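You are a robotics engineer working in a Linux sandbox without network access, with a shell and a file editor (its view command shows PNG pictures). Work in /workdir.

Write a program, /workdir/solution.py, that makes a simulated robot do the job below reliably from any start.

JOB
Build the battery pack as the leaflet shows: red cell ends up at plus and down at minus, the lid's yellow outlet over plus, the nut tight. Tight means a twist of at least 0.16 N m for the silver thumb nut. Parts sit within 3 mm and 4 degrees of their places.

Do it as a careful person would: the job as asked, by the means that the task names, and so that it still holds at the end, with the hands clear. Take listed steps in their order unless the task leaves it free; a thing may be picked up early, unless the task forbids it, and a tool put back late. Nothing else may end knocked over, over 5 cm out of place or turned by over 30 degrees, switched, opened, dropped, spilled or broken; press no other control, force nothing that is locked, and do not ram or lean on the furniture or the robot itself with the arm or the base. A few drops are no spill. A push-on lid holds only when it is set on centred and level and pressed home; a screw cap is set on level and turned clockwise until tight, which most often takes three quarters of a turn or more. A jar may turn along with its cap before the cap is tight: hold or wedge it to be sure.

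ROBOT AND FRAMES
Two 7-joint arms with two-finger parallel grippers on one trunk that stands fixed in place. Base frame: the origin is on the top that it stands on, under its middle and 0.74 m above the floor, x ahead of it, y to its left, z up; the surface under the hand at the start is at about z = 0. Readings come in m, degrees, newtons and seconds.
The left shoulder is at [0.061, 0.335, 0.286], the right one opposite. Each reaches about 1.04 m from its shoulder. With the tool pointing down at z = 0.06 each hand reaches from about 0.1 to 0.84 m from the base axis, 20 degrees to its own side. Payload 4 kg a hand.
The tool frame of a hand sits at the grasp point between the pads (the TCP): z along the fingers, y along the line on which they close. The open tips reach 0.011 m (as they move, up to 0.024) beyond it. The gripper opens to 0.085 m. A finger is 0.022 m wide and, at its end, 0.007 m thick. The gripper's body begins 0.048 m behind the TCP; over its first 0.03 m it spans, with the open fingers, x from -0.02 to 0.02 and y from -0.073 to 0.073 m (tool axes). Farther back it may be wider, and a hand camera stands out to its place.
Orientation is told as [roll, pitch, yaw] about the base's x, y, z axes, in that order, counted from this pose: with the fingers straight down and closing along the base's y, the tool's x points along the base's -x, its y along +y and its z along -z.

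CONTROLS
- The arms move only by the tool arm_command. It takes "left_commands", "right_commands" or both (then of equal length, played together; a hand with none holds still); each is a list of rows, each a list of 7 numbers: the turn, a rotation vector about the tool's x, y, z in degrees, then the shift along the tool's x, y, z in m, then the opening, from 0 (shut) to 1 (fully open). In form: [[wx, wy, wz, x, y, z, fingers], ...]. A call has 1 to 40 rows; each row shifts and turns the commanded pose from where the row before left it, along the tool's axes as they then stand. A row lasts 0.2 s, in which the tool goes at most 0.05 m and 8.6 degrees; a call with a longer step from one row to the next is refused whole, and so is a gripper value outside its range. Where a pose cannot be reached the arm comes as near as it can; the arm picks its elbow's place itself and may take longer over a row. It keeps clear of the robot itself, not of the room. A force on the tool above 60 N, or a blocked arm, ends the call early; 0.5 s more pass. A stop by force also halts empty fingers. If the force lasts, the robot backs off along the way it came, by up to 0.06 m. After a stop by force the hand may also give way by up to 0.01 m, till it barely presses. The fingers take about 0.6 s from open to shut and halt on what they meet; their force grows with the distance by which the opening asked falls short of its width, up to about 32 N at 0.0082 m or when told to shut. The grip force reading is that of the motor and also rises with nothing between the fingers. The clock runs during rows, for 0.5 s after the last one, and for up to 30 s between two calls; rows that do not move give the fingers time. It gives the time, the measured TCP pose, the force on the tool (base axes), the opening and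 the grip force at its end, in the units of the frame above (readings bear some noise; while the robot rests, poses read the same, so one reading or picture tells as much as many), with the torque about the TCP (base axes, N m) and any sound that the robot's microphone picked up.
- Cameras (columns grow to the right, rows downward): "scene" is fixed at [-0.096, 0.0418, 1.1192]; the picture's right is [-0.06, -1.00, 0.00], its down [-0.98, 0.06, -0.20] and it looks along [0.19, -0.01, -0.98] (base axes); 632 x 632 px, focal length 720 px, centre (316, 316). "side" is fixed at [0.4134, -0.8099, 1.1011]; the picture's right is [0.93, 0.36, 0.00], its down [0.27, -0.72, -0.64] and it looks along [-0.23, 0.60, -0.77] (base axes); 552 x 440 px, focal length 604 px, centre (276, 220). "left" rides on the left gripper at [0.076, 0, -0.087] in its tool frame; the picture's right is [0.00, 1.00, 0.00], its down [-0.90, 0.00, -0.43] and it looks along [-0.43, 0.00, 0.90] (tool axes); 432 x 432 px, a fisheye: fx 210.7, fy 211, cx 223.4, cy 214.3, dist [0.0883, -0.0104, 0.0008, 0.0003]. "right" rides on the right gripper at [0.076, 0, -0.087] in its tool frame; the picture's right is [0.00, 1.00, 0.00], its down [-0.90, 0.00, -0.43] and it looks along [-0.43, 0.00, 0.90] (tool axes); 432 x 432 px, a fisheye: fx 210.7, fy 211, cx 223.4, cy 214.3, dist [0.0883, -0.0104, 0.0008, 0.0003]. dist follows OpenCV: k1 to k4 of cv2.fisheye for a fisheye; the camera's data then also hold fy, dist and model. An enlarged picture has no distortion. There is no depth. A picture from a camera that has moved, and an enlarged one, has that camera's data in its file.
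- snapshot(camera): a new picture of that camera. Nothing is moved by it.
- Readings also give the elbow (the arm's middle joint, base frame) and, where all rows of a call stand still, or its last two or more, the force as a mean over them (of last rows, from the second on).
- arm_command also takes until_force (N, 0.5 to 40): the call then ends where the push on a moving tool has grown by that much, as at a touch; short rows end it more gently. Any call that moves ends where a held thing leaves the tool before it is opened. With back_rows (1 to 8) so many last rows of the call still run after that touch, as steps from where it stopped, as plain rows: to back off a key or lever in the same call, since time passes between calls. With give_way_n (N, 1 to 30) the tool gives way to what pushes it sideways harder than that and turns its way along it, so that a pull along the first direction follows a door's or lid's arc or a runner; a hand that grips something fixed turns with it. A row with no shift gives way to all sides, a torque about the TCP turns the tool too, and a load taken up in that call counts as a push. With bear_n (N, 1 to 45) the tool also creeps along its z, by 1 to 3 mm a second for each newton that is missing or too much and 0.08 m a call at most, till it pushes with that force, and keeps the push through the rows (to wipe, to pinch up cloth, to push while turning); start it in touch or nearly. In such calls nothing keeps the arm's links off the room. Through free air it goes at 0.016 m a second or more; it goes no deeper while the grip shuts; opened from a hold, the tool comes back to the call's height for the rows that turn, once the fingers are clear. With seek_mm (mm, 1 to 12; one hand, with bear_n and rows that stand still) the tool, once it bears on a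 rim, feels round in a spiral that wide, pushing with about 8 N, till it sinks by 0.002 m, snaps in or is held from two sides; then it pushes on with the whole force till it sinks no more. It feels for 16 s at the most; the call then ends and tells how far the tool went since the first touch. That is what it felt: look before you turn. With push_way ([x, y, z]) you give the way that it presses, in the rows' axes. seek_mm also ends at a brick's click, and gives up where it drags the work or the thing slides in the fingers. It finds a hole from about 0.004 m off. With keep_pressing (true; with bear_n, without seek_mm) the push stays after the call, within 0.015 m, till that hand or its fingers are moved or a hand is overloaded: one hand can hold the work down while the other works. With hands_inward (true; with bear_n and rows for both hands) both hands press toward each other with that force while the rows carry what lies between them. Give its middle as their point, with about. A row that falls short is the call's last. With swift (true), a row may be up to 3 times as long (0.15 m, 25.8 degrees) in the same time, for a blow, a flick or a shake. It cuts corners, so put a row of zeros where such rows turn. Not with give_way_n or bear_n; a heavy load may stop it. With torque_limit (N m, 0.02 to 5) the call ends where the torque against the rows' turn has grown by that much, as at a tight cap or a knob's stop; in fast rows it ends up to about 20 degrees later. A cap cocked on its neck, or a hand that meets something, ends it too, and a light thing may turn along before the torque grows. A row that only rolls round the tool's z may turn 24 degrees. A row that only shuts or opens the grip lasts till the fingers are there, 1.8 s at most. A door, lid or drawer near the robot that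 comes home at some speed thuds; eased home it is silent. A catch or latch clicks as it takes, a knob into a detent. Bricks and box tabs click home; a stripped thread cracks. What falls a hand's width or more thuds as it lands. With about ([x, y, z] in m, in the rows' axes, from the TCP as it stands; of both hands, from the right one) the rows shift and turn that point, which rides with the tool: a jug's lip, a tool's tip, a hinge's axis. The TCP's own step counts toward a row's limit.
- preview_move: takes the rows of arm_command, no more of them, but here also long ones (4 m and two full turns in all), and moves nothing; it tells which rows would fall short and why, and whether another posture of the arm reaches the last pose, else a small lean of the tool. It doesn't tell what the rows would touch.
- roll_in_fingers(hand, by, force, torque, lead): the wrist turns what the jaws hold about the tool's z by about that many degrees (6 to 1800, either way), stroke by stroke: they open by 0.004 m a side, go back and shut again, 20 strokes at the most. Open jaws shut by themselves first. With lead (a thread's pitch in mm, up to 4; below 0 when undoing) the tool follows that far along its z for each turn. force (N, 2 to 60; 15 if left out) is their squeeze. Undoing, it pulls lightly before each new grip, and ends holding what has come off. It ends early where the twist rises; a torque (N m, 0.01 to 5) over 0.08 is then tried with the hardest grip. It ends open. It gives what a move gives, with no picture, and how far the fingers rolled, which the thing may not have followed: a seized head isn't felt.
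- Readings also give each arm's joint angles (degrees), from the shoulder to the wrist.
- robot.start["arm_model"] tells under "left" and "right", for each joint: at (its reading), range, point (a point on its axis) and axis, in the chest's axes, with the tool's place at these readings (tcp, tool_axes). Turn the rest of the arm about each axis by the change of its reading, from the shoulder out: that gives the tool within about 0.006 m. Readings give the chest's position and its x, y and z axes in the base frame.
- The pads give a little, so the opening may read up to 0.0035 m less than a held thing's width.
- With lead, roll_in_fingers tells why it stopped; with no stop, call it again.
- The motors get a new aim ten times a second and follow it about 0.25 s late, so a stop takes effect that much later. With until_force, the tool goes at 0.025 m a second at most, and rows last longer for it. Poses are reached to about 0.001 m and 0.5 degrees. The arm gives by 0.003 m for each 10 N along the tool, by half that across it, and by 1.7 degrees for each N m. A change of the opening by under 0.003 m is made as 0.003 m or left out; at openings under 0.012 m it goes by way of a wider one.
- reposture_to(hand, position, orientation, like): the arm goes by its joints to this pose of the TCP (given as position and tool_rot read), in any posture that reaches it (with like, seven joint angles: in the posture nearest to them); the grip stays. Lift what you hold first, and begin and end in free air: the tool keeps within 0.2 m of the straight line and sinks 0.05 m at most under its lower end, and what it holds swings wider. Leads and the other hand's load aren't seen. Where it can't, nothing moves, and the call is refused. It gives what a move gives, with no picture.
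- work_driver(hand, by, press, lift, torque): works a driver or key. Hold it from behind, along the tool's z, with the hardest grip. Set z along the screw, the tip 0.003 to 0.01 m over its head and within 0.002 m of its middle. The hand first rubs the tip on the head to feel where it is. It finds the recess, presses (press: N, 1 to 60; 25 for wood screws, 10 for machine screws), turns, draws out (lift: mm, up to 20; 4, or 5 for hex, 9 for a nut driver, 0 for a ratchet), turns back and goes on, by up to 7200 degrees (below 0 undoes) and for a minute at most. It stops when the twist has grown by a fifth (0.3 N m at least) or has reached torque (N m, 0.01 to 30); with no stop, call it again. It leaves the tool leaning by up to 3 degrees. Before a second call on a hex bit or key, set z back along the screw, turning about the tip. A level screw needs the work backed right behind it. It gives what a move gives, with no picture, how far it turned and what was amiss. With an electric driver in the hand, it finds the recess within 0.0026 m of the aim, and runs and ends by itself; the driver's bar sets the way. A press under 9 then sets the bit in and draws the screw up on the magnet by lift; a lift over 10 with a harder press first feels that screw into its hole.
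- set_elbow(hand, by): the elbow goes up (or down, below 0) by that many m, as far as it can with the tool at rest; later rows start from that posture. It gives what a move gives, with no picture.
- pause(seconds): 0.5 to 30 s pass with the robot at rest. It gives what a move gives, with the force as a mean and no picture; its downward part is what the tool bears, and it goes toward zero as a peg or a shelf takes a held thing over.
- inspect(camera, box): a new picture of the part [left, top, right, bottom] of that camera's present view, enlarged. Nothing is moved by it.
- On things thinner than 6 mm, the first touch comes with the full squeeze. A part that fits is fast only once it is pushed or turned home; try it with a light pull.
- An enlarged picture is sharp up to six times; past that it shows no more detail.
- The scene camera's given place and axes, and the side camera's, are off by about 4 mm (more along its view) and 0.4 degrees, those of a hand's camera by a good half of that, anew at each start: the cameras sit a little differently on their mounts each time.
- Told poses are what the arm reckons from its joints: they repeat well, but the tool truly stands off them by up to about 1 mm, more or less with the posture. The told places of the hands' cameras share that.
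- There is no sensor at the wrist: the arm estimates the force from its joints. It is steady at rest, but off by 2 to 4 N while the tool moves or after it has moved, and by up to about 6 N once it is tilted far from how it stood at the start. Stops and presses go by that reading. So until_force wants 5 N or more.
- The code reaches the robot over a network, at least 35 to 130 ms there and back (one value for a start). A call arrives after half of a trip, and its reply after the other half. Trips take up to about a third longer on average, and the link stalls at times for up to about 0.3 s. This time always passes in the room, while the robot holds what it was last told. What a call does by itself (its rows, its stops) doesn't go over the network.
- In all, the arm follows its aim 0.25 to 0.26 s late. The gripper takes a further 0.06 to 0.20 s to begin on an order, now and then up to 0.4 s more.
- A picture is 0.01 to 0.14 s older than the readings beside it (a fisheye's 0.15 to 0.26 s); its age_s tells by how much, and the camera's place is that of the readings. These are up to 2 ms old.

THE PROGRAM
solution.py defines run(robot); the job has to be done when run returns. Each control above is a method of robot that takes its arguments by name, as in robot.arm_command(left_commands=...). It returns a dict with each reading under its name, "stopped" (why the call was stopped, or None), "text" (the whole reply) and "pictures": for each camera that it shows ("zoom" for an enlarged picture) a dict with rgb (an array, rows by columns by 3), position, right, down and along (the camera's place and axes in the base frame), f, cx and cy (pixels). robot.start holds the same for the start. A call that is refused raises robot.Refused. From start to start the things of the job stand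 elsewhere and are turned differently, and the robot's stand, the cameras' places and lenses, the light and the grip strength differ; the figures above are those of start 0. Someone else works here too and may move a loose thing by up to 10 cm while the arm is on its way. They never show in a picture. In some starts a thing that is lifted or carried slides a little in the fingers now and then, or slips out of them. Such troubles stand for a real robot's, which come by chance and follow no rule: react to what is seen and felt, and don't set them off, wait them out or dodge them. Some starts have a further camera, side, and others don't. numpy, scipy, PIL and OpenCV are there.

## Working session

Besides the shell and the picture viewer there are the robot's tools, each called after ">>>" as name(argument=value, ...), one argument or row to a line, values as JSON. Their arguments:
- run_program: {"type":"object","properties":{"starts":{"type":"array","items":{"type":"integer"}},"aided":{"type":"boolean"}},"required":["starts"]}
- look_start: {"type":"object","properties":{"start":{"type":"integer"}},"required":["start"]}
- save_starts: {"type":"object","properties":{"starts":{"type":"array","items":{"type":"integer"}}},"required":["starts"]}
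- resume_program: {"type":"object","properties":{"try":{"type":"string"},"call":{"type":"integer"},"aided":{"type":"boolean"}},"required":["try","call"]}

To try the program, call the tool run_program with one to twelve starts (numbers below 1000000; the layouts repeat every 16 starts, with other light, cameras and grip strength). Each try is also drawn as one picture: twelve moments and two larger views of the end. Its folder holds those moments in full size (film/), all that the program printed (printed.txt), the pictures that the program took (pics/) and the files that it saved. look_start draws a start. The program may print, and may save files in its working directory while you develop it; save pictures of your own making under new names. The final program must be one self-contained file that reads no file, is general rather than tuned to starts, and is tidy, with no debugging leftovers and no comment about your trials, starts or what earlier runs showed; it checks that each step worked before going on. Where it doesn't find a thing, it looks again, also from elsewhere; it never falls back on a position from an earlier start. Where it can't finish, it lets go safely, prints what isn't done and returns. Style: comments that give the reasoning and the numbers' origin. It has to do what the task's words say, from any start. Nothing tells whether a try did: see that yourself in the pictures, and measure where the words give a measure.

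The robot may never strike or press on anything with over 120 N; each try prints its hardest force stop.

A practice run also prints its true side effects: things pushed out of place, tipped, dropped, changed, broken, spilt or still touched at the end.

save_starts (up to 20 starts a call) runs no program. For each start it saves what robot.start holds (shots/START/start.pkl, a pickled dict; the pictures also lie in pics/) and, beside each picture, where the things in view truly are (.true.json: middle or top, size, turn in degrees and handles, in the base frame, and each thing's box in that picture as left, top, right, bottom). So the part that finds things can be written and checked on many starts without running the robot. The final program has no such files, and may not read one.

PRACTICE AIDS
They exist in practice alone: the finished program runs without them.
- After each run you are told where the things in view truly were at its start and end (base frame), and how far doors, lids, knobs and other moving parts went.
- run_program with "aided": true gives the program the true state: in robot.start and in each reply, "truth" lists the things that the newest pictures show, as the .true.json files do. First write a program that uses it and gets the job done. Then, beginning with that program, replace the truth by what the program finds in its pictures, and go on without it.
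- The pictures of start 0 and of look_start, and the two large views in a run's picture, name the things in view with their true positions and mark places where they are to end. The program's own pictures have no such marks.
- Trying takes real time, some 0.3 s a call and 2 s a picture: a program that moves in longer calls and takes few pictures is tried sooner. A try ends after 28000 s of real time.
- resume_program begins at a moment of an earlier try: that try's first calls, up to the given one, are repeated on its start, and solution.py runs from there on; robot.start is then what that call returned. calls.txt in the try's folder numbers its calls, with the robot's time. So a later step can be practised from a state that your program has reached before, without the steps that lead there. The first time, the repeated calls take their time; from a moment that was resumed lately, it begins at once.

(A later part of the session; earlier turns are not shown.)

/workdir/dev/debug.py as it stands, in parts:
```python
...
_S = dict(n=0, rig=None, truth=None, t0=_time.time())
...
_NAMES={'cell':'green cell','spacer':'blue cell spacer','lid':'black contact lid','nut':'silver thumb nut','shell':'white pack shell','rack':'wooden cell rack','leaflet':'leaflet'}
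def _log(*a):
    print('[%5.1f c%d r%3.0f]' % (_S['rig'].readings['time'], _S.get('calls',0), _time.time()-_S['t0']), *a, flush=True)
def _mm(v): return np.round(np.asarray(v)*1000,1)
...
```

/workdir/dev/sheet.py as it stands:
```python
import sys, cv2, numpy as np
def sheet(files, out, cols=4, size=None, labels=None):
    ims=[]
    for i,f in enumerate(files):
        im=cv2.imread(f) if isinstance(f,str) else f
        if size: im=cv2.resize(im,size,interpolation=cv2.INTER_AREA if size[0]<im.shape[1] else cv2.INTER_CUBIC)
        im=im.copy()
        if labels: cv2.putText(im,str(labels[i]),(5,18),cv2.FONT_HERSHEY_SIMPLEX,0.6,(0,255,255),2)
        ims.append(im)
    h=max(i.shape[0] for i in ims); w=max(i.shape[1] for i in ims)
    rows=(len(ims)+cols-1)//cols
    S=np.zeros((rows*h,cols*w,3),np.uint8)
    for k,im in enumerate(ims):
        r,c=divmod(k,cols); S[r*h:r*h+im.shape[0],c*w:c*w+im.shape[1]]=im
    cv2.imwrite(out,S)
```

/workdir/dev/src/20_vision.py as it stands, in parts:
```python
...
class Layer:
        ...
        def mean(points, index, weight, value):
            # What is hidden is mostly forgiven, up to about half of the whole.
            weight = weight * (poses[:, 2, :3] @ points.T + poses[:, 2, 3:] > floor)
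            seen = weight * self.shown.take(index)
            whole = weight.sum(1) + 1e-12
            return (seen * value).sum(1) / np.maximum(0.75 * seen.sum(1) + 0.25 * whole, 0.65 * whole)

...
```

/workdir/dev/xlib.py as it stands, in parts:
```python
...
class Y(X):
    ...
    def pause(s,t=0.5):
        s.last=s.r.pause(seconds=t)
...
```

```bash
cd /workdir; python3 - <<'E'
p='dev/debug.py'; s=open(p).read()
s=s.replace("_time.time()-_S['t0']), *a, flush=True)","_time.time()-_S['t0']), *a, flush=True, file=_LOG)").replace("def _log(*a):","_LOG = open('log.txt','a') if __name__ != 'solution' or 'runs' in _os.getcwd() or _os.getcwd() != '/workdir' else None\ndef _log(*a):")
open(p,'w').write(s)
E
for s in 2 5 6 13; do echo "== $s"; grep -E "SETBACK|ADAPT|held|left=[12]|set_in False|preview|calibrated|went since" runs/015_start$s/printed.txt | cut -c1-200; done
```

```text
== 2
[ 44.6 c23 r 28] calibrated left shell m1.00 [299.4 -78.2  34. ] up[0. 0. 1.] b90.3 mount [ 0.9  2.4 -2.5] [-0.2   0.11  0.03] gains [1.   1.   0.99] lead [-0.86, 0.0, -0.95, -0.43] | true [0.299, -0.
[ 70.0 c37 r 35] calibrated right shell m1.00 [299.3 -79.9  34. ] up[0. 0. 1.] b90.1 mount [-0.2  0.1  6.5] [-0.48 -0.    0.04] gains [1.01 1.   0.99] lead [0.0, 0.91, 0.0, 0.89] | true [0.299, -0.08,
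[ 94.2 c53 r 44]  held v17 cell m0.69 d[ 0.3 -0.4 -0.1] turn[-0.2 -0.2  0. ] [345.2 -18.4 143.6] | true [0.345, -0.019, 0.144] tilt 0 yaw -27.0
[130.7 c78 r 57]  held v21 cell m0.68 d[0.2 0.6 0.1] turn[ 0.  -0.4 -0. ] [ 280.  -143.1  143.1] | true [0.279, -0.144, 0.143] tilt 0 yaw -126.0
[165.8 c103 r 71]  held v25 cell m0.68 d[ 0.5 -0.2  0. ] turn[-0.1 -0.  -0. ] [225.  -31.1 142.8] | true [0.225, -0.031, 0.143] tilt 180 yaw 102.0
[204.8 c129 r 85]  held v29 cell m0.67 d[-0.2  0.6  0. ] turn[ 0.  -0.1  0. ] [ 253.5 -141.8  143.7] | true [0.253, -0.142, 0.144] tilt 180 yaw 180.0
[251.1 c157 r101]  held v33 spacer m0.71 d[ 0.4 -0.9 -0.1] turn[ 0.  -0.2 -0. ] [ 226.6 -109.5  114.2] | true [0.226, -0.111, 0.114] tilt 0 yaw -89.0
[278.8 c176 r111] SETBACK the lid is no longer where it was
[319.1 c194 r128] SETBACK no lid can be taken
[358.4 c217 r147]  held v45 lid m0.43 d[-0.  -0.5  0.1] turn[-0.  -0.2  0. ] [253.2 -99.6 114.5] | true [0.253, -0.099, 0.119] tilt 0 yaw -90.0
[396.4 c243 r163]  held v49 nut m0.79 d[-0.1  0.1 -0. ] turn[ 0.1 -0.1 -0. ] [345.9 -60.4 119.3] | true [0.345, -0.061, 0.117] tilt 1 yaw 165.0
== 5
[ 46.8 c23 r 27] calibrated left shell m1.00 [299.7 -80.   34. ] up[0. 0. 1.] b90.2 mount [ 0.4  0.2 -4.3] [-0.16 -0.17 -0.09] gains [1.   1.   1.04] lead [-0.95, 0.0, -0.91, 0.0] | true [0.299, -0.08
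[ 73.3 c37 r 35] calibrated right shell m1.00 [299.1 -80.   34. ] up[0. 0. 1.] b90.1 mount [-2.  -2.2 -2.5] [-0.07  0.37  0.24] gains [1.02 1.   1.02] lead [0.0, 0.86, 0.0, 0.89] | true [0.299, -0.08,
[ 93.3 c52 r 42]   stop: row 11 (right hand): the held thing left the tool; [0.2522, -0.0566, 0.1703] F [-2.5, 0.8, -0.4] T [-0.07, -0.4, -0.12] w 0.0
[ 96.2 c52 r 42] SETBACK the cell slipped out of the fingers
[146.3 c80 r 64]  held v22 cell m0.65 d[ 0.1 -0.3  0.1] turn[-0.2 -0.2 -0. ] [252.6 -57.1 142. ] | true [0.253, -0.057, 0.142] tilt 0 yaw 173.0
[184.7 c105 r 78]  held v26 cell m0.64 d[0.3 0.1 0. ] turn[-0.1  0.1 -0. ] [ 254.2 -141.3  143.1] | true [0.254, -0.141, 0.143] tilt 180 yaw 107.0
[217.5 c127 r 92]   stop: row 9 (right hand): the held thing left the tool;  [0.3713, -0.0655, 0.1697] F [-1.7, -1.3, 0.0] T [0.23, -0.22, -0.38] w 0.0
[219.6 c127 r 92] SETBACK the cell slipped out of the fingers
[245.5 c141 r106] PLAN left cell left=1 pick yaw 179 lean 38 tw 93 z 32.6 -> [ 159.1 -100.    35. ] yaw 30 lean 55 tw -47
[269.0 c153 r114]  held v34 cell m0.36 d[-0.2 -0.1 -0. ] turn[ 0.  0. -0.] [113.4 -80.8 142.6] | true [0.116, -0.083, 0.143] tilt 0 yaw -4.0
[306.1 c175 r126]  held v37 cell m0.71 d[-0.3 -0.8  0.1] turn[-0.5 -0.2 -0. ] [270.3 -23.1 142.5] | true [0.27, -0.023, 0.142] tilt 1 yaw -20.0
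[325.6 c188 r135] PLAN left cell left=2 pick yaw 146 lean 15 tw 20 z 30.6 -> [ 159.1 -100.    10.5] yaw 90 lean 0 tw -14
[347.2 c200 r143]  held v41 cell m0.50 d[-0.1 -0.8  0. ] turn[ 0.  -0.   0.1] [ 114.3 -119.5  120.6] | true [0.116, -0.119, 0.12] tilt 90 yaw 20.0
[363.8 c210 r150] PLAN left cell left=1 pick yaw 86 lean 38 tw -20 z 32.6 -> [ 159.1 -100.    35. ] yaw 60 lean 55 tw -81
[385.7 c222 r157]  held v44 cell m0.29 d[-7.9  1.1 11.5] turn[ 0.  -3.2  0.1] [ 109.6 -123.6  130. ] | true [0.11, -0.119, 0.142] tilt 180 yaw -108.0
[422.6 c244 r171]  held v47 cell m0.64 d[-1.  -0.1  3. ] turn[-0.2 -0.3 -0. ] [280.9 -14.9 140.5] | true [0.28, -0.015, 0.141] tilt 180 yaw -122.0
[456.9 c266 r185]   stop: row 7 (left hand): the held thing left the tool; t [0.3122, -0.2986, 0.1321] F [-0.7, -2.2, -0.8] T [0.31, -0.11, -0.16] w 0.0
[458.8 c266 r185] SETBACK the spacer slipped out of the fingers
[508.7 c293 r205]  held v55 spacer m0.72 d[ 0.8 -1.3  0.3] turn[-0.   0.6  0. ] [255.2 -99.7 113.2] | true [0.255, -0.099, 0.112] tilt 0 yaw -90.0
[521.9 c302 r210] SETBACK the spacer is not in its seat
[556.4 c322 r226] SETBACK the fingers did not close on the spacer
[596.4 c346 r242] SETBACK the fingers did not close on the spacer
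[648.5 c374 r265]  held v69 lid m0.53 d[-1.1 -1.1  0.2] turn[0.  0.1 0. ] [255.3 -98.5 115. ] | true [0.254, -0.099, 0.119] tilt 0 yaw -89.0
[684.6 c399 r282]  held v73 nut m0.84 d[-0.4  0.1 -0.1] turn[ 0. -0. -0.] [280.5 -33.8 118.5] | true [0.281, -0.033, 0.117] tilt 1 yaw -14.0
== 6
[  0.0 c2 r  1]   preview: right hand would fall short: row 30, 31 (row 30: the arm would meet the other arm; short by 0.009 m and 3.0 degrees; no clear posture reaches the last pose from here; it 
[  0.0 c3 r  2]   preview: right hand would fall short: row 29, 30, 31 (row 29: the arm would meet the other arm; short by 0.012 m and 4.0 degrees; no clear posture reaches the last pose from here;
[  0.0 c4 r  2]   preview: right hand would fall short: row 30, 31 (row 30: the arm would meet the other arm; short by 0.009 m and 3.0 degrees; no clear posture reaches the last pose from here; it 
[  0.0 c5 r  2]   preview: right hand would fall short: row 29, 30, 31 (row 29: the arm would meet the other arm; short by 0.012 m and 4.0 degrees; no clear posture reaches the last pose from here;
[ 44.5 c26 r 29] calibrated right shell m1.00 [ 248.7 -530.    34. ] up[0. 0. 1.] b90.1 mount [ 0.9 -0.   2.5] [-0.18  0.06 -0.02] gains [1.   1.   0.99] lead [-0.94, 0.0, -0.94, 0.0] | true [0.249, -
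[ 67.9 c42 r 38]  held v13 cell m0.71 d[ 0.1  0.  -0. ] turn[-0.2 -0.2  0. ] [ 202.  -566.5  142.8] | true [0.202, -0.567, 0.143] tilt 0 yaw 134.0
[103.1 c67 r 50]  held v17 cell m0.66 d[0.1 0.2 0.3] turn[ 0.1 -0.3 -0. ] [ 267.7 -465.9  142.2] | true [0.268, -0.466, 0.142] tilt 179 yaw 68.0
[140.6 c92 r 64]  held v21 cell m0.70 d[0.7 0.7 0.2] turn[-0.1 -0.3 -0. ] [ 266.6 -442.5  142.6] | true [0.267, -0.442, 0.143] tilt 0 yaw 22.0
[176.9 c117 r 79]  held v25 cell m0.70 d[-0.3 -0.   0.2] turn[-0.1 -0.2  0. ] [ 294.4 -590.9  142.4] | true [0.295, -0.591, 0.143] tilt 180 yaw 55.0
[212.2 c142 r 92]  held v29 spacer m0.73 d[-0.   0.2 -0. ] turn[0.  0.2 0. ] [ 294.5 -549.3  113.1] | true [0.294, -0.549, 0.113] tilt 0 yaw -91.0
[248.5 c167 r107]  held v33 lid m0.46 d[0.1 0.  0.1] turn[-0.  0. -0.] [ 175.4 -560.1  114.8] | true [0.176, -0.56, 0.119] tilt 0 yaw -90.0
[265.6 c180 r114] PLAN right nut left=1 pick yaw -171 lean 18 tw 17 z 27.4 -> [ 268.7 -730.    10.5] yaw 120 lean 18 tw 1
[285.5 c192 r122]  held v37 nut m0.72 d[-0.3 -0.   0. ] turn[-0.   0.1  0. ] [ 287.5 -776.1  119. ] | true [0.288, -0.777, 0.117] tilt 2 yaw -73.0
[321.1 c214 r136]  held v40 nut m0.85 d[-0.8 -0.1 -0.1] turn[-0.  0.  0.] [ 229.1 -484.4  118.5] | true [0.23, -0.484, 0.117] tilt 0 yaw 21.0
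== 13
[ 46.5 c24 r 29] calibrated left shell m1.00 [297.1 -81.1  34. ] up[0. 0. 1.] b90.0 mount [0.  2.7 2. ] [ 0.23 -0.03  0.05] gains [1.03 1.   0.97] lead [-0.91, 0.0, -0.89, 0.0] | true [0.299, -0.08, 0
[ 72.1 c38 r 36] calibrated right shell m1.00 [299.  -79.9  34. ] up[0. 0. 1.] b89.9 mount [-0.7 -2.3 -1. ] [-0.15 -0.11 -0.03] gains [1.01 1.   0.98] lead [0.0, 0.9, 0.0, 0.88] | true [0.299, -0.08, 
[ 94.9 c54 r 43]  held v17 cell m0.64 d[0.1 0.3 0.1] turn[ 0.1 -0.4  0. ] [ 280.7 -143.5  143.5] | true [0.28, -0.144, 0.144] tilt 0 yaw -23.0
[132.0 c79 r 57]  held v21 cell m0.69 d[0.5 0.3 0.3] turn[ 0.  -0.4  0. ] [252.5 -42.9 143.6] | true [0.252, -0.044, 0.143] tilt 180 yaw 103.0
[168.4 c104 r 71]  held v25 cell m0.76 d[-0.2  0.5  0.1] turn[ 0.1 -0.5 -0. ] [253.8 -19.6 142.9] | true [0.253, -0.02, 0.143] tilt 0 yaw 117.0
[204.4 c129 r 85]  held v29 cell m0.64 d[0.1 0.2 0. ] turn[-0.   0.2 -0. ] [ 253.7 -141.2  142.8] | true [0.253, -0.142, 0.143] tilt 179 yaw 115.0
[252.6 c158 r102]  held v33 spacer m0.72 d[-0.   0.4 -0. ] turn[0.  0.2 0. ] [ 250.3 -100.5  114.1] | true [0.251, -0.099, 0.114] tilt 0 yaw -90.0
[287.2 c183 r115]  held v37 lid m0.48 d[0.1 1.2 0.4] turn[ 0.   0.2 -0. ] [ 249.2 -100.3  114.4] | true [0.251, -0.099, 0.118] tilt 0 yaw -90.0
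[321.6 c208 r130]  held v41 nut m0.75 d[-1.3  0.5 -0.1] turn[-0.  0. -0.] [276.5 -34.8 118.6] | true [0.278, -0.034, 0.117] tilt 0 yaw -74.0
```

```bash
cd /workdir; sed -n '/^\[25[0-9]/,/^\[36[0-9]/p' runs/015_start2/printed.txt | cut -c1-190; echo; sed -n '/^\[45[0-9]/,/^\[64[0-9]/p' runs/015_start5/printed.txt | cut -c1-190; ls runs/015_start2/*.jpg | sed -n '33,46p' | xargs -n1 basename | tr '\n' ' '
```

```text
[251.1 c157 r101]  held v33 spacer m0.71 d[ 0.4 -0.9 -0.1] turn[ 0.  -0.2 -0. ] [ 226.6 -109.5  114.2] | true [0.226, -0.111, 0.114] tilt 0 yaw -89.0
[253.9 c160 r103]   stop: row 7 (left hand): the force 's line, as far along [0.2984, -0.0776, 0.0808] F [-0.7, 1.5, 0.6] T [-0.06, -0.19, 0.21] w 0.028
[256.9 c160 r103]  set_in True off [-0.  -0.   0.4]
[263.6 c166 r106]  seat v34 spacer h=1.4 m0.37 | true [0.299, -0.08, 0.062] tilt 0 yaw -90.0
[267.8 c169 r108]  note v35 l0.60(396,-213,7) complete
[267.8 c169 r108]  refined v35 lid m0.60 [ 397.5 -214.1    7.1] up[0. 0. 1.] b173.4 | true [0.396, -0.216, 0.011] tilt 0 yaw -7.0
[267.8 c170 r108] PLAN left lid left=0 pick yaw 173 lean 0 tw 52 z 25.2 -> [299.4 -78.2  79. ] yaw 90 lean 0 tw -30
[278.8 c176 r111] SETBACK the lid is no longer where it was
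Setback: the lid is no longer where it was
[287.0 c182 r114]  seat v37 lid h=None m0.02 | true [0.418, -0.169, 0.011] tilt 0 yaw -8.0
[293.5 c185 r119]  note v38 l0.71(430,-166,7) complete
[303.9 c188 r123]  note v39 l0.63(417,-167,7) complete
[303.9 c188 r123]  refined v39 lid m0.63 [ 418.3 -167.7    7.1] up[0. 0. 1.] b172.1 | true [0.418, -0.169, 0.011] tilt 0 yaw -8.0
[319.1 c194 r128]  note v40 l0.61(418,-168,7) complete
[319.1 c194 r128]  refined v40 lid m0.61 [ 418.2 -168.9    7.2] up[0. 0. 1.] b171.8 | true [0.418, -0.169, 0.011] tilt 0 yaw -8.0
[319.1 c194 r128] SETBACK no lid can be taken
Setback: no lid can be taken
[324.6 c198 r130]  seat v41 lid h=None m0.03 | true [0.418, -0.169, 0.011] tilt 0 yaw -8.0
[330.1 c201 r135]  note v42 l0.71(430,-166,7) complete
[338.9 c204 r139]  note v43 l0.61(417,-168,7) complete
[338.9 c204 r139]  refined v43 lid m0.61 [ 418.1 -168.9    7.1] up[0. 0. 1.] b171.8 | true [0.418, -0.169, 0.011] tilt 0 yaw -8.0
[338.9 c205 r139] PLAN right lid left=0 pick yaw 172 lean 0 tw -33 z 25.2 -> [299.3 -79.9  79. ] yaw 90 lean 0 tw -136
[354.4 c214 r144]  picked w 0.028 N 29.7 q [-20.1  47.3 -72.7 110.2  51.4  63.9 -81.8]
[358.4 c217 r147]  held v45 lid m0.43 d[-0.  -0.5  0.1] turn[-0.  -0.2  0. ] [253.2 -99.6 114.5] | true [0.253, -0.099, 0.119] tilt 0 yaw -90.0
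[360.9 c220 r149]   stop: row 5 (right hand): the force 's line, as far alon [0.2989, -0.0798, 0.0967] F [-0.8, -0.9, 0.8] T [0.24, -0.11, 0.04] w 0.028

[456.9 c266 r185]   stop: row 7 (left hand): the held thing left the tool; t [0.3122, -0.2986, 0.1321] F [-0.7, -2.2, -0.8] T [0.31, -0.11, -0.16] w 0.0
[458.8 c266 r185] SETBACK the spacer slipped out of the fingers
Setback: the spacer slipped out of the fingers
[468.6 c273 r188]  seat v51 spacer h=None m0.00 | true [0.313, -0.298, 0.006] tilt 0 yaw -89.0
[475.4 c276 r194]  note v52 s0.94(312,-302,5) l0.77(361,-167,6) n0.76(497,-16,12) complete
[488.9 c280 r198]  note v53 s0.93(312,-298,5) complete
[488.9 c280 r198]  refined v53 spacer m0.93 [ 313.3 -298.2    5.6] up[0. 0. 1.] b90.9 | true [0.313, -0.298, 0.006] tilt 0 yaw -89.0
[488.9 c281 r199] PLAN left spacer left=0 pick yaw 91 lean 0 tw -21 z 25.2 -> [299.7 -80.   61.5] yaw 90 lean 0 tw -30
[505.3 c290 r203]  picked w 0.028 N 23.4 q [ 63.3  61.8 -16.6  37.9  14.7  81.5  15.6]
[508.7 c293 r205]  held v55 spacer m0.72 d[ 0.8 -1.3  0.3] turn[-0.   0.6  0. ] [255.2 -99.7 113.2] | true [0.255, -0.099, 0.112] tilt 0 yaw -90.0
[511.5 c296 r208]   stop: row 7 (left hand): the force 's line, as far along [0.2993, -0.0796, 0.0826] F [1.1, -2.4, 0.3] T [0.43, 0.08, -0.11] w 0.028
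[514.7 c296 r208]  set_in True off [ 0.5 -0.4  1.5]
[521.9 c302 r210]  seat v56 spacer h=5.4 m0.39 | true [0.299, -0.08, 0.062] tilt 0 yaw -90.0
[521.9 c302 r210] SETBACK the spacer is not in its seat
Setback: the spacer is not in its seat
[525.7 c306 r212]  seat v57 spacer h=4.4 m0.40 | true [0.299, -0.08, 0.062] tilt 0 yaw -90.0
[534.0 c310 r218]  note v58 s0.61(296,-82,83) l0.77(361,-167,6) n0.74(497,-15,12) complete
[544.3 c313 r222]  note v59 s0.41(300,-83,83) n0.90(212,17,10) complete
[544.3 c313 r222]  refined v59 spacer m0.41 [300.3 -83.8  83.4] up[0. 0. 1.] b-88.4 | true [0.299, -0.08, 0.062] tilt 0 yaw -90.0
[544.3 c314 r223] PLAN left spacer left=0 pick yaw 92 lean 0 tw -29 z 103.0 -> [299.7 -80.   61.5] yaw 90 lean 0 tw -30
[556.4 c322 r226] SETBACK the fingers did not close on the spacer
Setback: the fingers did not close on the spacer
[565.0 c329 r229]  seat v61 spacer h=3.8 m0.39 | true [0.299, -0.08, 0.062] tilt 0 yaw -90.0
[573.3 c333 r234]  note v62 s0.59(296,-82,83) l0.77(361,-167,6) n0.77(498,-15,12) complete
[584.8 c337 r238]  note v63 s0.42(299,-83,83) n0.90(211,18,10) complete
[584.8 c337 r238]  refined v63 spacer m0.42 [299.9 -84.2  83.5] up[0. 0. 1.] b91.4 | true [0.299, -0.08, 0.062] tilt 0 yaw -90.0
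[584.8 c338 r239] PLAN left spacer left=0 pick yaw 91 lean 0 tw -29 z 103.0 -> [299.7 -80.   61.5] yaw 90 lean 0 tw -30
[596.4 c346 r242] SETBACK the fingers did not close on the spacer
Setback: the fingers did not close on the spacer
[605.0 c353 r244]  seat v65 spacer h=2.6 m0.39 | true [0.299, -0.08, 0.062] tilt 0 yaw -90.0
[613.3 c357 r250]  note v66 l0.77(361,-167,6) n0.77(498,-15,12) complete
[625.4 c361 r255]  note v67 l0.64(361,-164,7) complete
[625.4 c361 r255]  refined v67 lid m0.64 [ 361.9 -163.4    7.1] up[0. 0. 1.] b-107.5 | true [0.361, -0.164, 0.011] tilt 0 yaw 72.0
[625.4 c362 r255] PLAN left lid left=0 pick yaw -107 lean 0 tw 134 z 25.2 -> [299.7 -80.   79. ] yaw 90 lean 0 tw -33
[642.2 c371 r261]  picked w 0.028 N 23.6 q [  58.    48.7   -6.9   64.6    5.6   66.8 -137.4]
v042_survey.jpg v043_close.jpg v045_held.jpg v046_seat.jpg v047_close.jpg v049_held.jpg v050_seat.jpg v051_seat.jpg v052_seat.jpg 
```

```bash
cd /workdir; python3 - <<'E'
import sys,glob; sys.path.insert(0,'/workdir/dev')
from sheet import *
fs=[glob.glob('runs/015_start%d/v%03d_*.jpg'%a)[0] for a in [(5,34),(5,44),(5,41),(5,56),(2,39),(2,40),(2,45),(2,42)]]
sheet(fs,'view/a.png',4,(432,432))
E
```

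```text
(no output)
```

View /workdir/view/a.png

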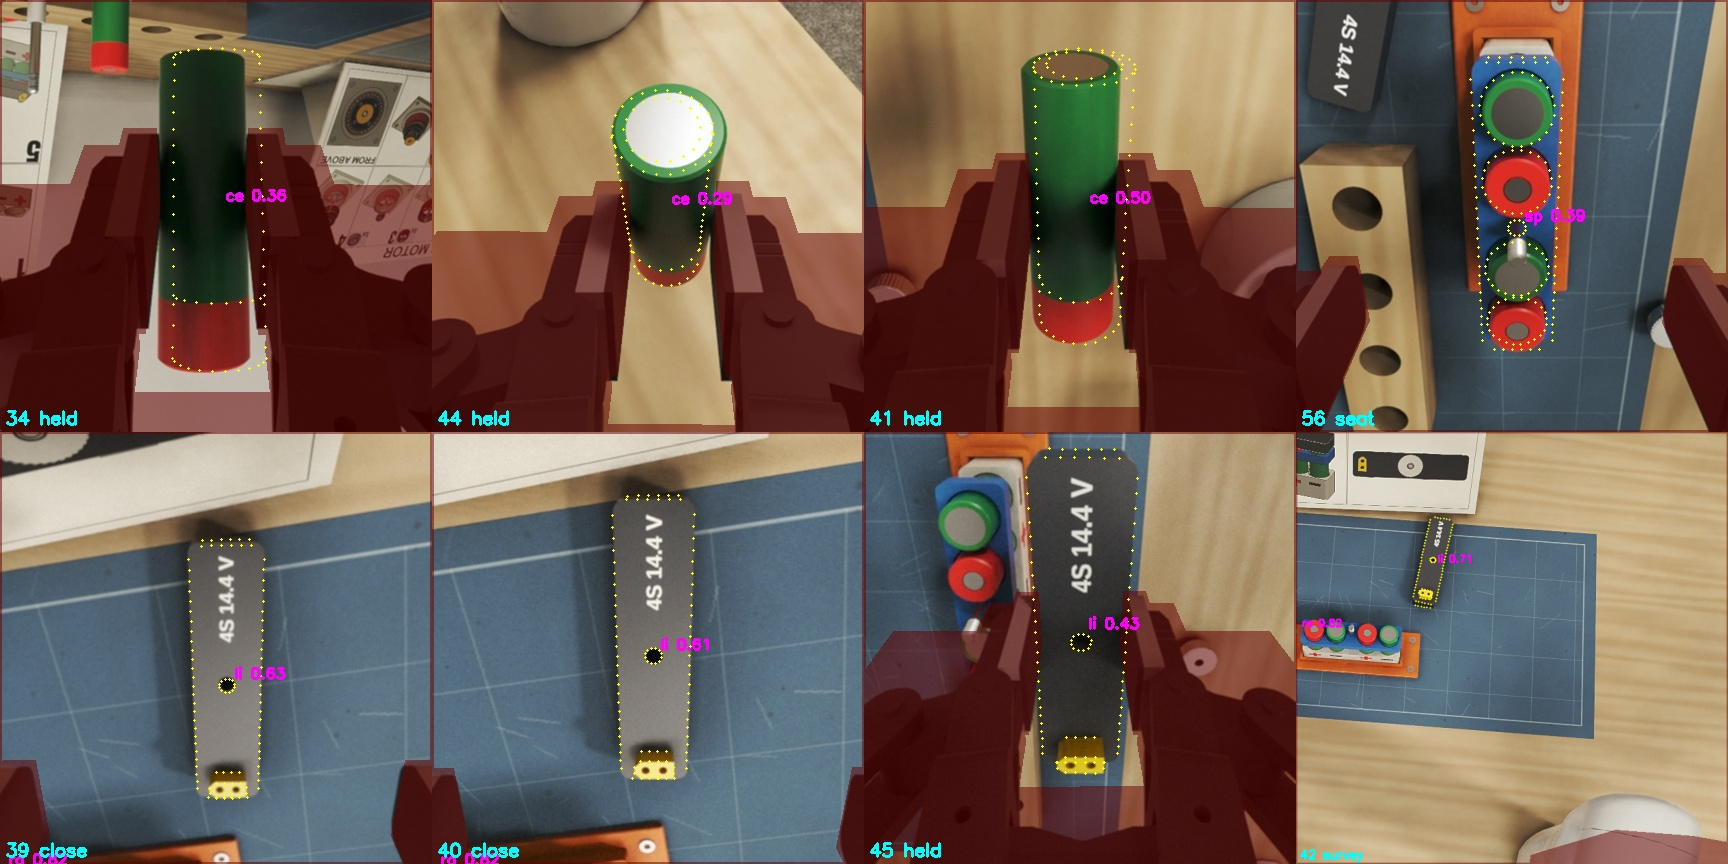

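```bash
cd /workdir; sed -n 290,296p runs/015_start6/calls.txt; cat > solution.py <<'E'
import numpy as np
def run(robot):
    st={'l':robot.start}
    def cmd(rows,**k):
        st['l']=r=robot.arm_command(right_commands=[[float(v) for v in x] for x in rows],**k)
        for l in r['text'].split('\n'):
            if l and not l.startswith(('left','right','chest','time')): print(l)
        return r
    def nut():
        r=robot.snapshot(camera='right'); return [(t['yaw'],t['foot_top_z'][0]) for t in r['truth'] if 'nut' in t['name']]
    def T(n=1):
        v=[st['l']['right_wrist_torque'][2]]
        for i in range(n): v.append(robot.pause(seconds=.5)['right_wrist_torque'][2])
        return v
    def roll(a,stride,g=0,**k):
        n=int(np.ceil(abs(a)/stride)); return cmd([[0,0,a/n,0,0,0,g]]*n,**k)
    def fing(g): cmd([[0,0,0,0,0,0,g]]*2)
    fing(.43); print(nut())
    for g,k,s in ((.24,15,2),(.22,15,2),(.2,15,2),(.19,15,2),(.18,15,2),(0,15,2),(0,30,3),(0,60,8),(0,120,23),(0,120,8),(0,15,2)):
        fing(g); roll(k,s,g); b=T(); w=st['l']['right_grasp_force']; fing(.43); c=T()
        print(g,k,'twist %.2f %.2f'%(b[0]-np.mean(c),b[1]-np.mean(c)),w,nut()); roll(-k,8,.43)
E
```

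```text
290 473.2 s arm_command
291 474.7 s arm_command
292 475.7 s arm_command
293 477.8 s arm_command
294 479.2 s arm_command
295 480.5 s arm_command
296 482.1 s arm_command
```

>>> resume_program(
  try="015_start6",
  call=294,
  aided=true,
)

```text
start 6: the program ran to its end; ended at 576 s after 79 calls; force stops 0; side effects: none; picture: runs/016_start6/film.png
truly, at the start (base frame, m): green cell middle [0.366, -0.44, 0.041], turned 105.0 degrees; green cell middle [0.354, -0.395, 0.041], turned 105.0 degrees; green cell middle [0.37, -0.335, 0.035], turned -103.0 degrees; green cell middle [0.39, -0.528, 0.041], turned 105.0 degrees; blue cell spacer middle [0.338, -0.658, 0.006], turned -119.0 degrees; black contact lid middle [0.41, -0.834, 0.011], turned -44.0 degrees; silver thumb nut middle [0.223, -0.387, 0.008], turned -2.0 degrees; leaflet middle [0.538, 0.09, 0.133], turned -90.0 degrees; wound stator middle [0.229, -0.02, 0.016], turned -90.0 degrees; white pack shell middle [0.249, -0.53, 0.049], turned -90.0 degrees; ball bearing middle [0.324, 0.31, 0.024], turned -90.0 degrees; red motor bell middle [0.229, 0.3, 0.024], turned -70.0 degrees; wooden cell rack middle [0.372, -0.462, 0.015], turned -75.0 degrees; gold shaft nut middle [0.324, 0.36, 0.028], turned 90.0 degrees
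truly, at the end (base frame, m): green cell middle [0.25, -0.488, 0.043], turned 22.0 degrees; green cell middle [0.249, -0.512, 0.043], turned 68.0 degrees; green cell middle [0.249, -0.547, 0.043], turned 134.0 degrees; green cell middle [0.249, -0.572, 0.043], turned 54.0 degrees; blue cell spacer middle [0.25, -0.53, 0.062], turned -90.0 degrees; black contact lid middle [0.25, -0.53, 0.083], turned -90.0 degrees; silver thumb nut middle [0.249, -0.53, 0.094], turned -85.0 degrees; white pack shell middle [0.249, -0.53, 0.049], turned -90.0 degrees; wooden cell rack middle [0.372, -0.462, 0.015], turned -75.0 degrees; leaflet middle [0.554, -0.551, 0.133], turned -89.0 degrees; ball bearing middle [0.324, 0.41, 0.024], turned -90.0 degrees; gold shaft nut middle [0.324, 0.36, 0.028], turned 90.0 degrees; bearing peg board middle [0.324, 0.36, 0.013], turned -90.0 degrees; ball bearing middle [0.324, 0.31, 0.024], turned -90.0 degrees; spring clamp middle [0.531, 0.639, 0.013], turned 125.0 degrees; red motor bell middle [0.229, 0.3, 0.024], turned -70.0 degrees
[(-51.0, 0.086), (90.0, 0.02)]
0.24 15 twist 0.14 0.13 19.2 [(-51.0, 0.086), (90.0, 0.02)]
0.22 15 twist 0.23 0.17 27.8 [(-53.0, 0.086), (90.0, 0.02)]
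0.2 15 twist 0.47 0.35 35.5 [(-60.0, 0.086), (90.0, 0.02)]
0.19 15 twist 0.44 0.30 42.9 [(-64.0, 0.086), (90.0, 0.02)]
0.18 15 twist 0.32 0.17 35.2 [(-65.0, 0.086), (90.0, 0.02)]
0 15 twist 0.43 0.25 44.1 [(-66.0, 0.086), (90.0, 0.02)]
0 30 twist 0.49 0.32 43.5 [(-77.0, 0.086), (90.0, 0.02)]
0 60 twist 0.27 0.21 43.8 [(-80.0, 0.086), (90.0, 0.02)]
0 120 twist 0.33 0.26 44.2 [(-82.0, 0.086), (90.0, 0.02)]
0 120 twist 0.23 0.12 43.4 [(-84.0, 0.086), (90.0, 0.02)]
0 15 twist 0.35 0.22 44.1 [(-85.0, 0.086), (90.0, 0.02)]
```

```bash
cd /workdir; python3 - <<'E'
import sys,glob; sys.path.insert(0,'/workdir/dev')
from sheet import *
fs=[glob.glob('runs/015_start%d/v%03d_*.jpg'%a)[0] for a in [(5,52),(5,4)]]+glob.glob('runs/015_start6/v*leaf.jpg')[:1]
sheet(fs,'view/a.png',3,(632,632))
E
grep -h leaflets runs/01[35]*/printed.txt | cut -c1-250
```

```text
[ 14.7 c8 r 11]  leaflets ['leaflet m0.80 [488.  -37.4 132. ] up[0.   0.87 0.5 ] b-94.2']
[ 17.3 c8 r  6]  leaflets ['leaflet m0.77 [ 590.  -149.5  132. ] up[0.   0.87 0.5 ] b-94.5', 'leaflet m0.49 [560.7 552.9 132. ] up[0.   0.87 0.5 ] b-90.1']
[ 17.0 c8 r  6]  leaflets ['leaflet m0.81 [568.8  -2.3 132. ] up[0.   0.87 0.5 ] b-87.5']
[ 16.1 c7 r  6]  leaflets ['leaflet m0.80 [ 582.2 -214.3  132. ] up[0.   0.87 0.5 ] b-84.2', 'leaflet m0.72 [571.5 538.5 132. ] up[0.   0.87 0.5 ] b-89.9']
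[ 15.9 c11 r  7]  leaflets ['leaflet m0.82 [ 532.  -547.1  132. ] up[0.   0.87 0.5 ] b-88.9']Traceback (most recent call last):
  File "<stdin>", line 3, in <module>
IndexError: list index out of range
```

View /workdir/view/a.png

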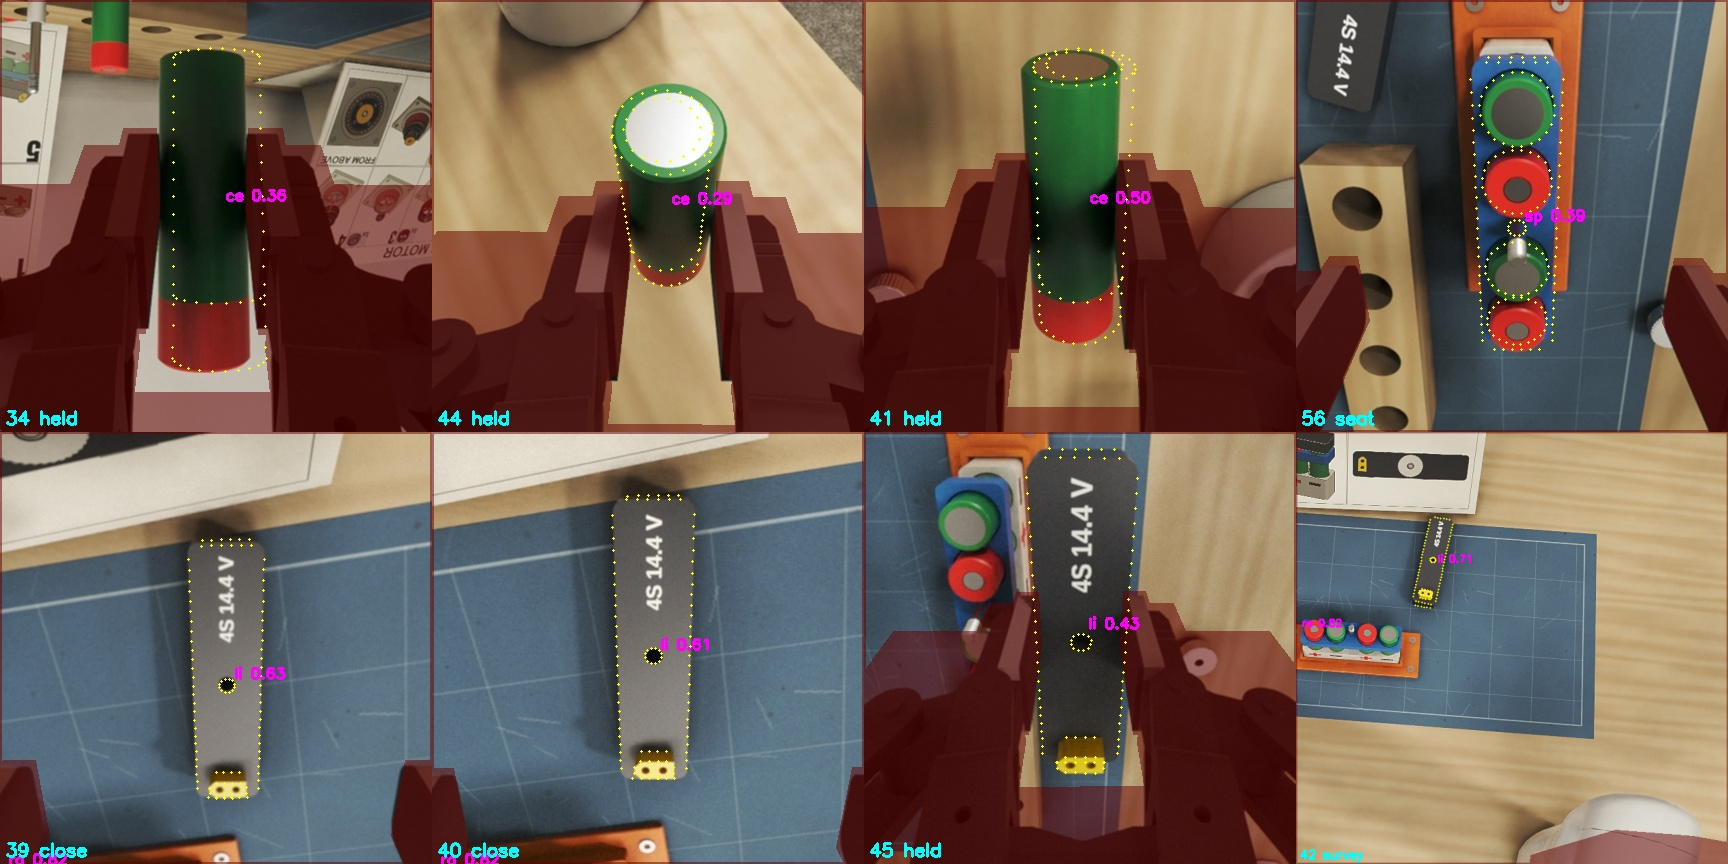

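```bash
cd /workdir; wc -l dev/src/*; cat dev/build.sh
```

```text
   86 dev/src/00_head.py
  231 dev/src/10_models.py
  409 dev/src/20_vision.py
  301 dev/src/30_arm.py
  110 dev/src/40_bench.py
  217 dev/src/50_plan.py
  418 dev/src/60_job.py
 1772 total
#!/bin/bash
# concatenates the parts; with an argument, appends that dev file (overrides for experiments)
cd /workdir
cat dev/src/*.py > dev/prog.py
if [ "$1" = "lib" ]; then exit 0; fi
if [ -n "$1" ]; then cat dev/prog.py "$@" > solution.py; else cp dev/prog.py solution.py; fi
```

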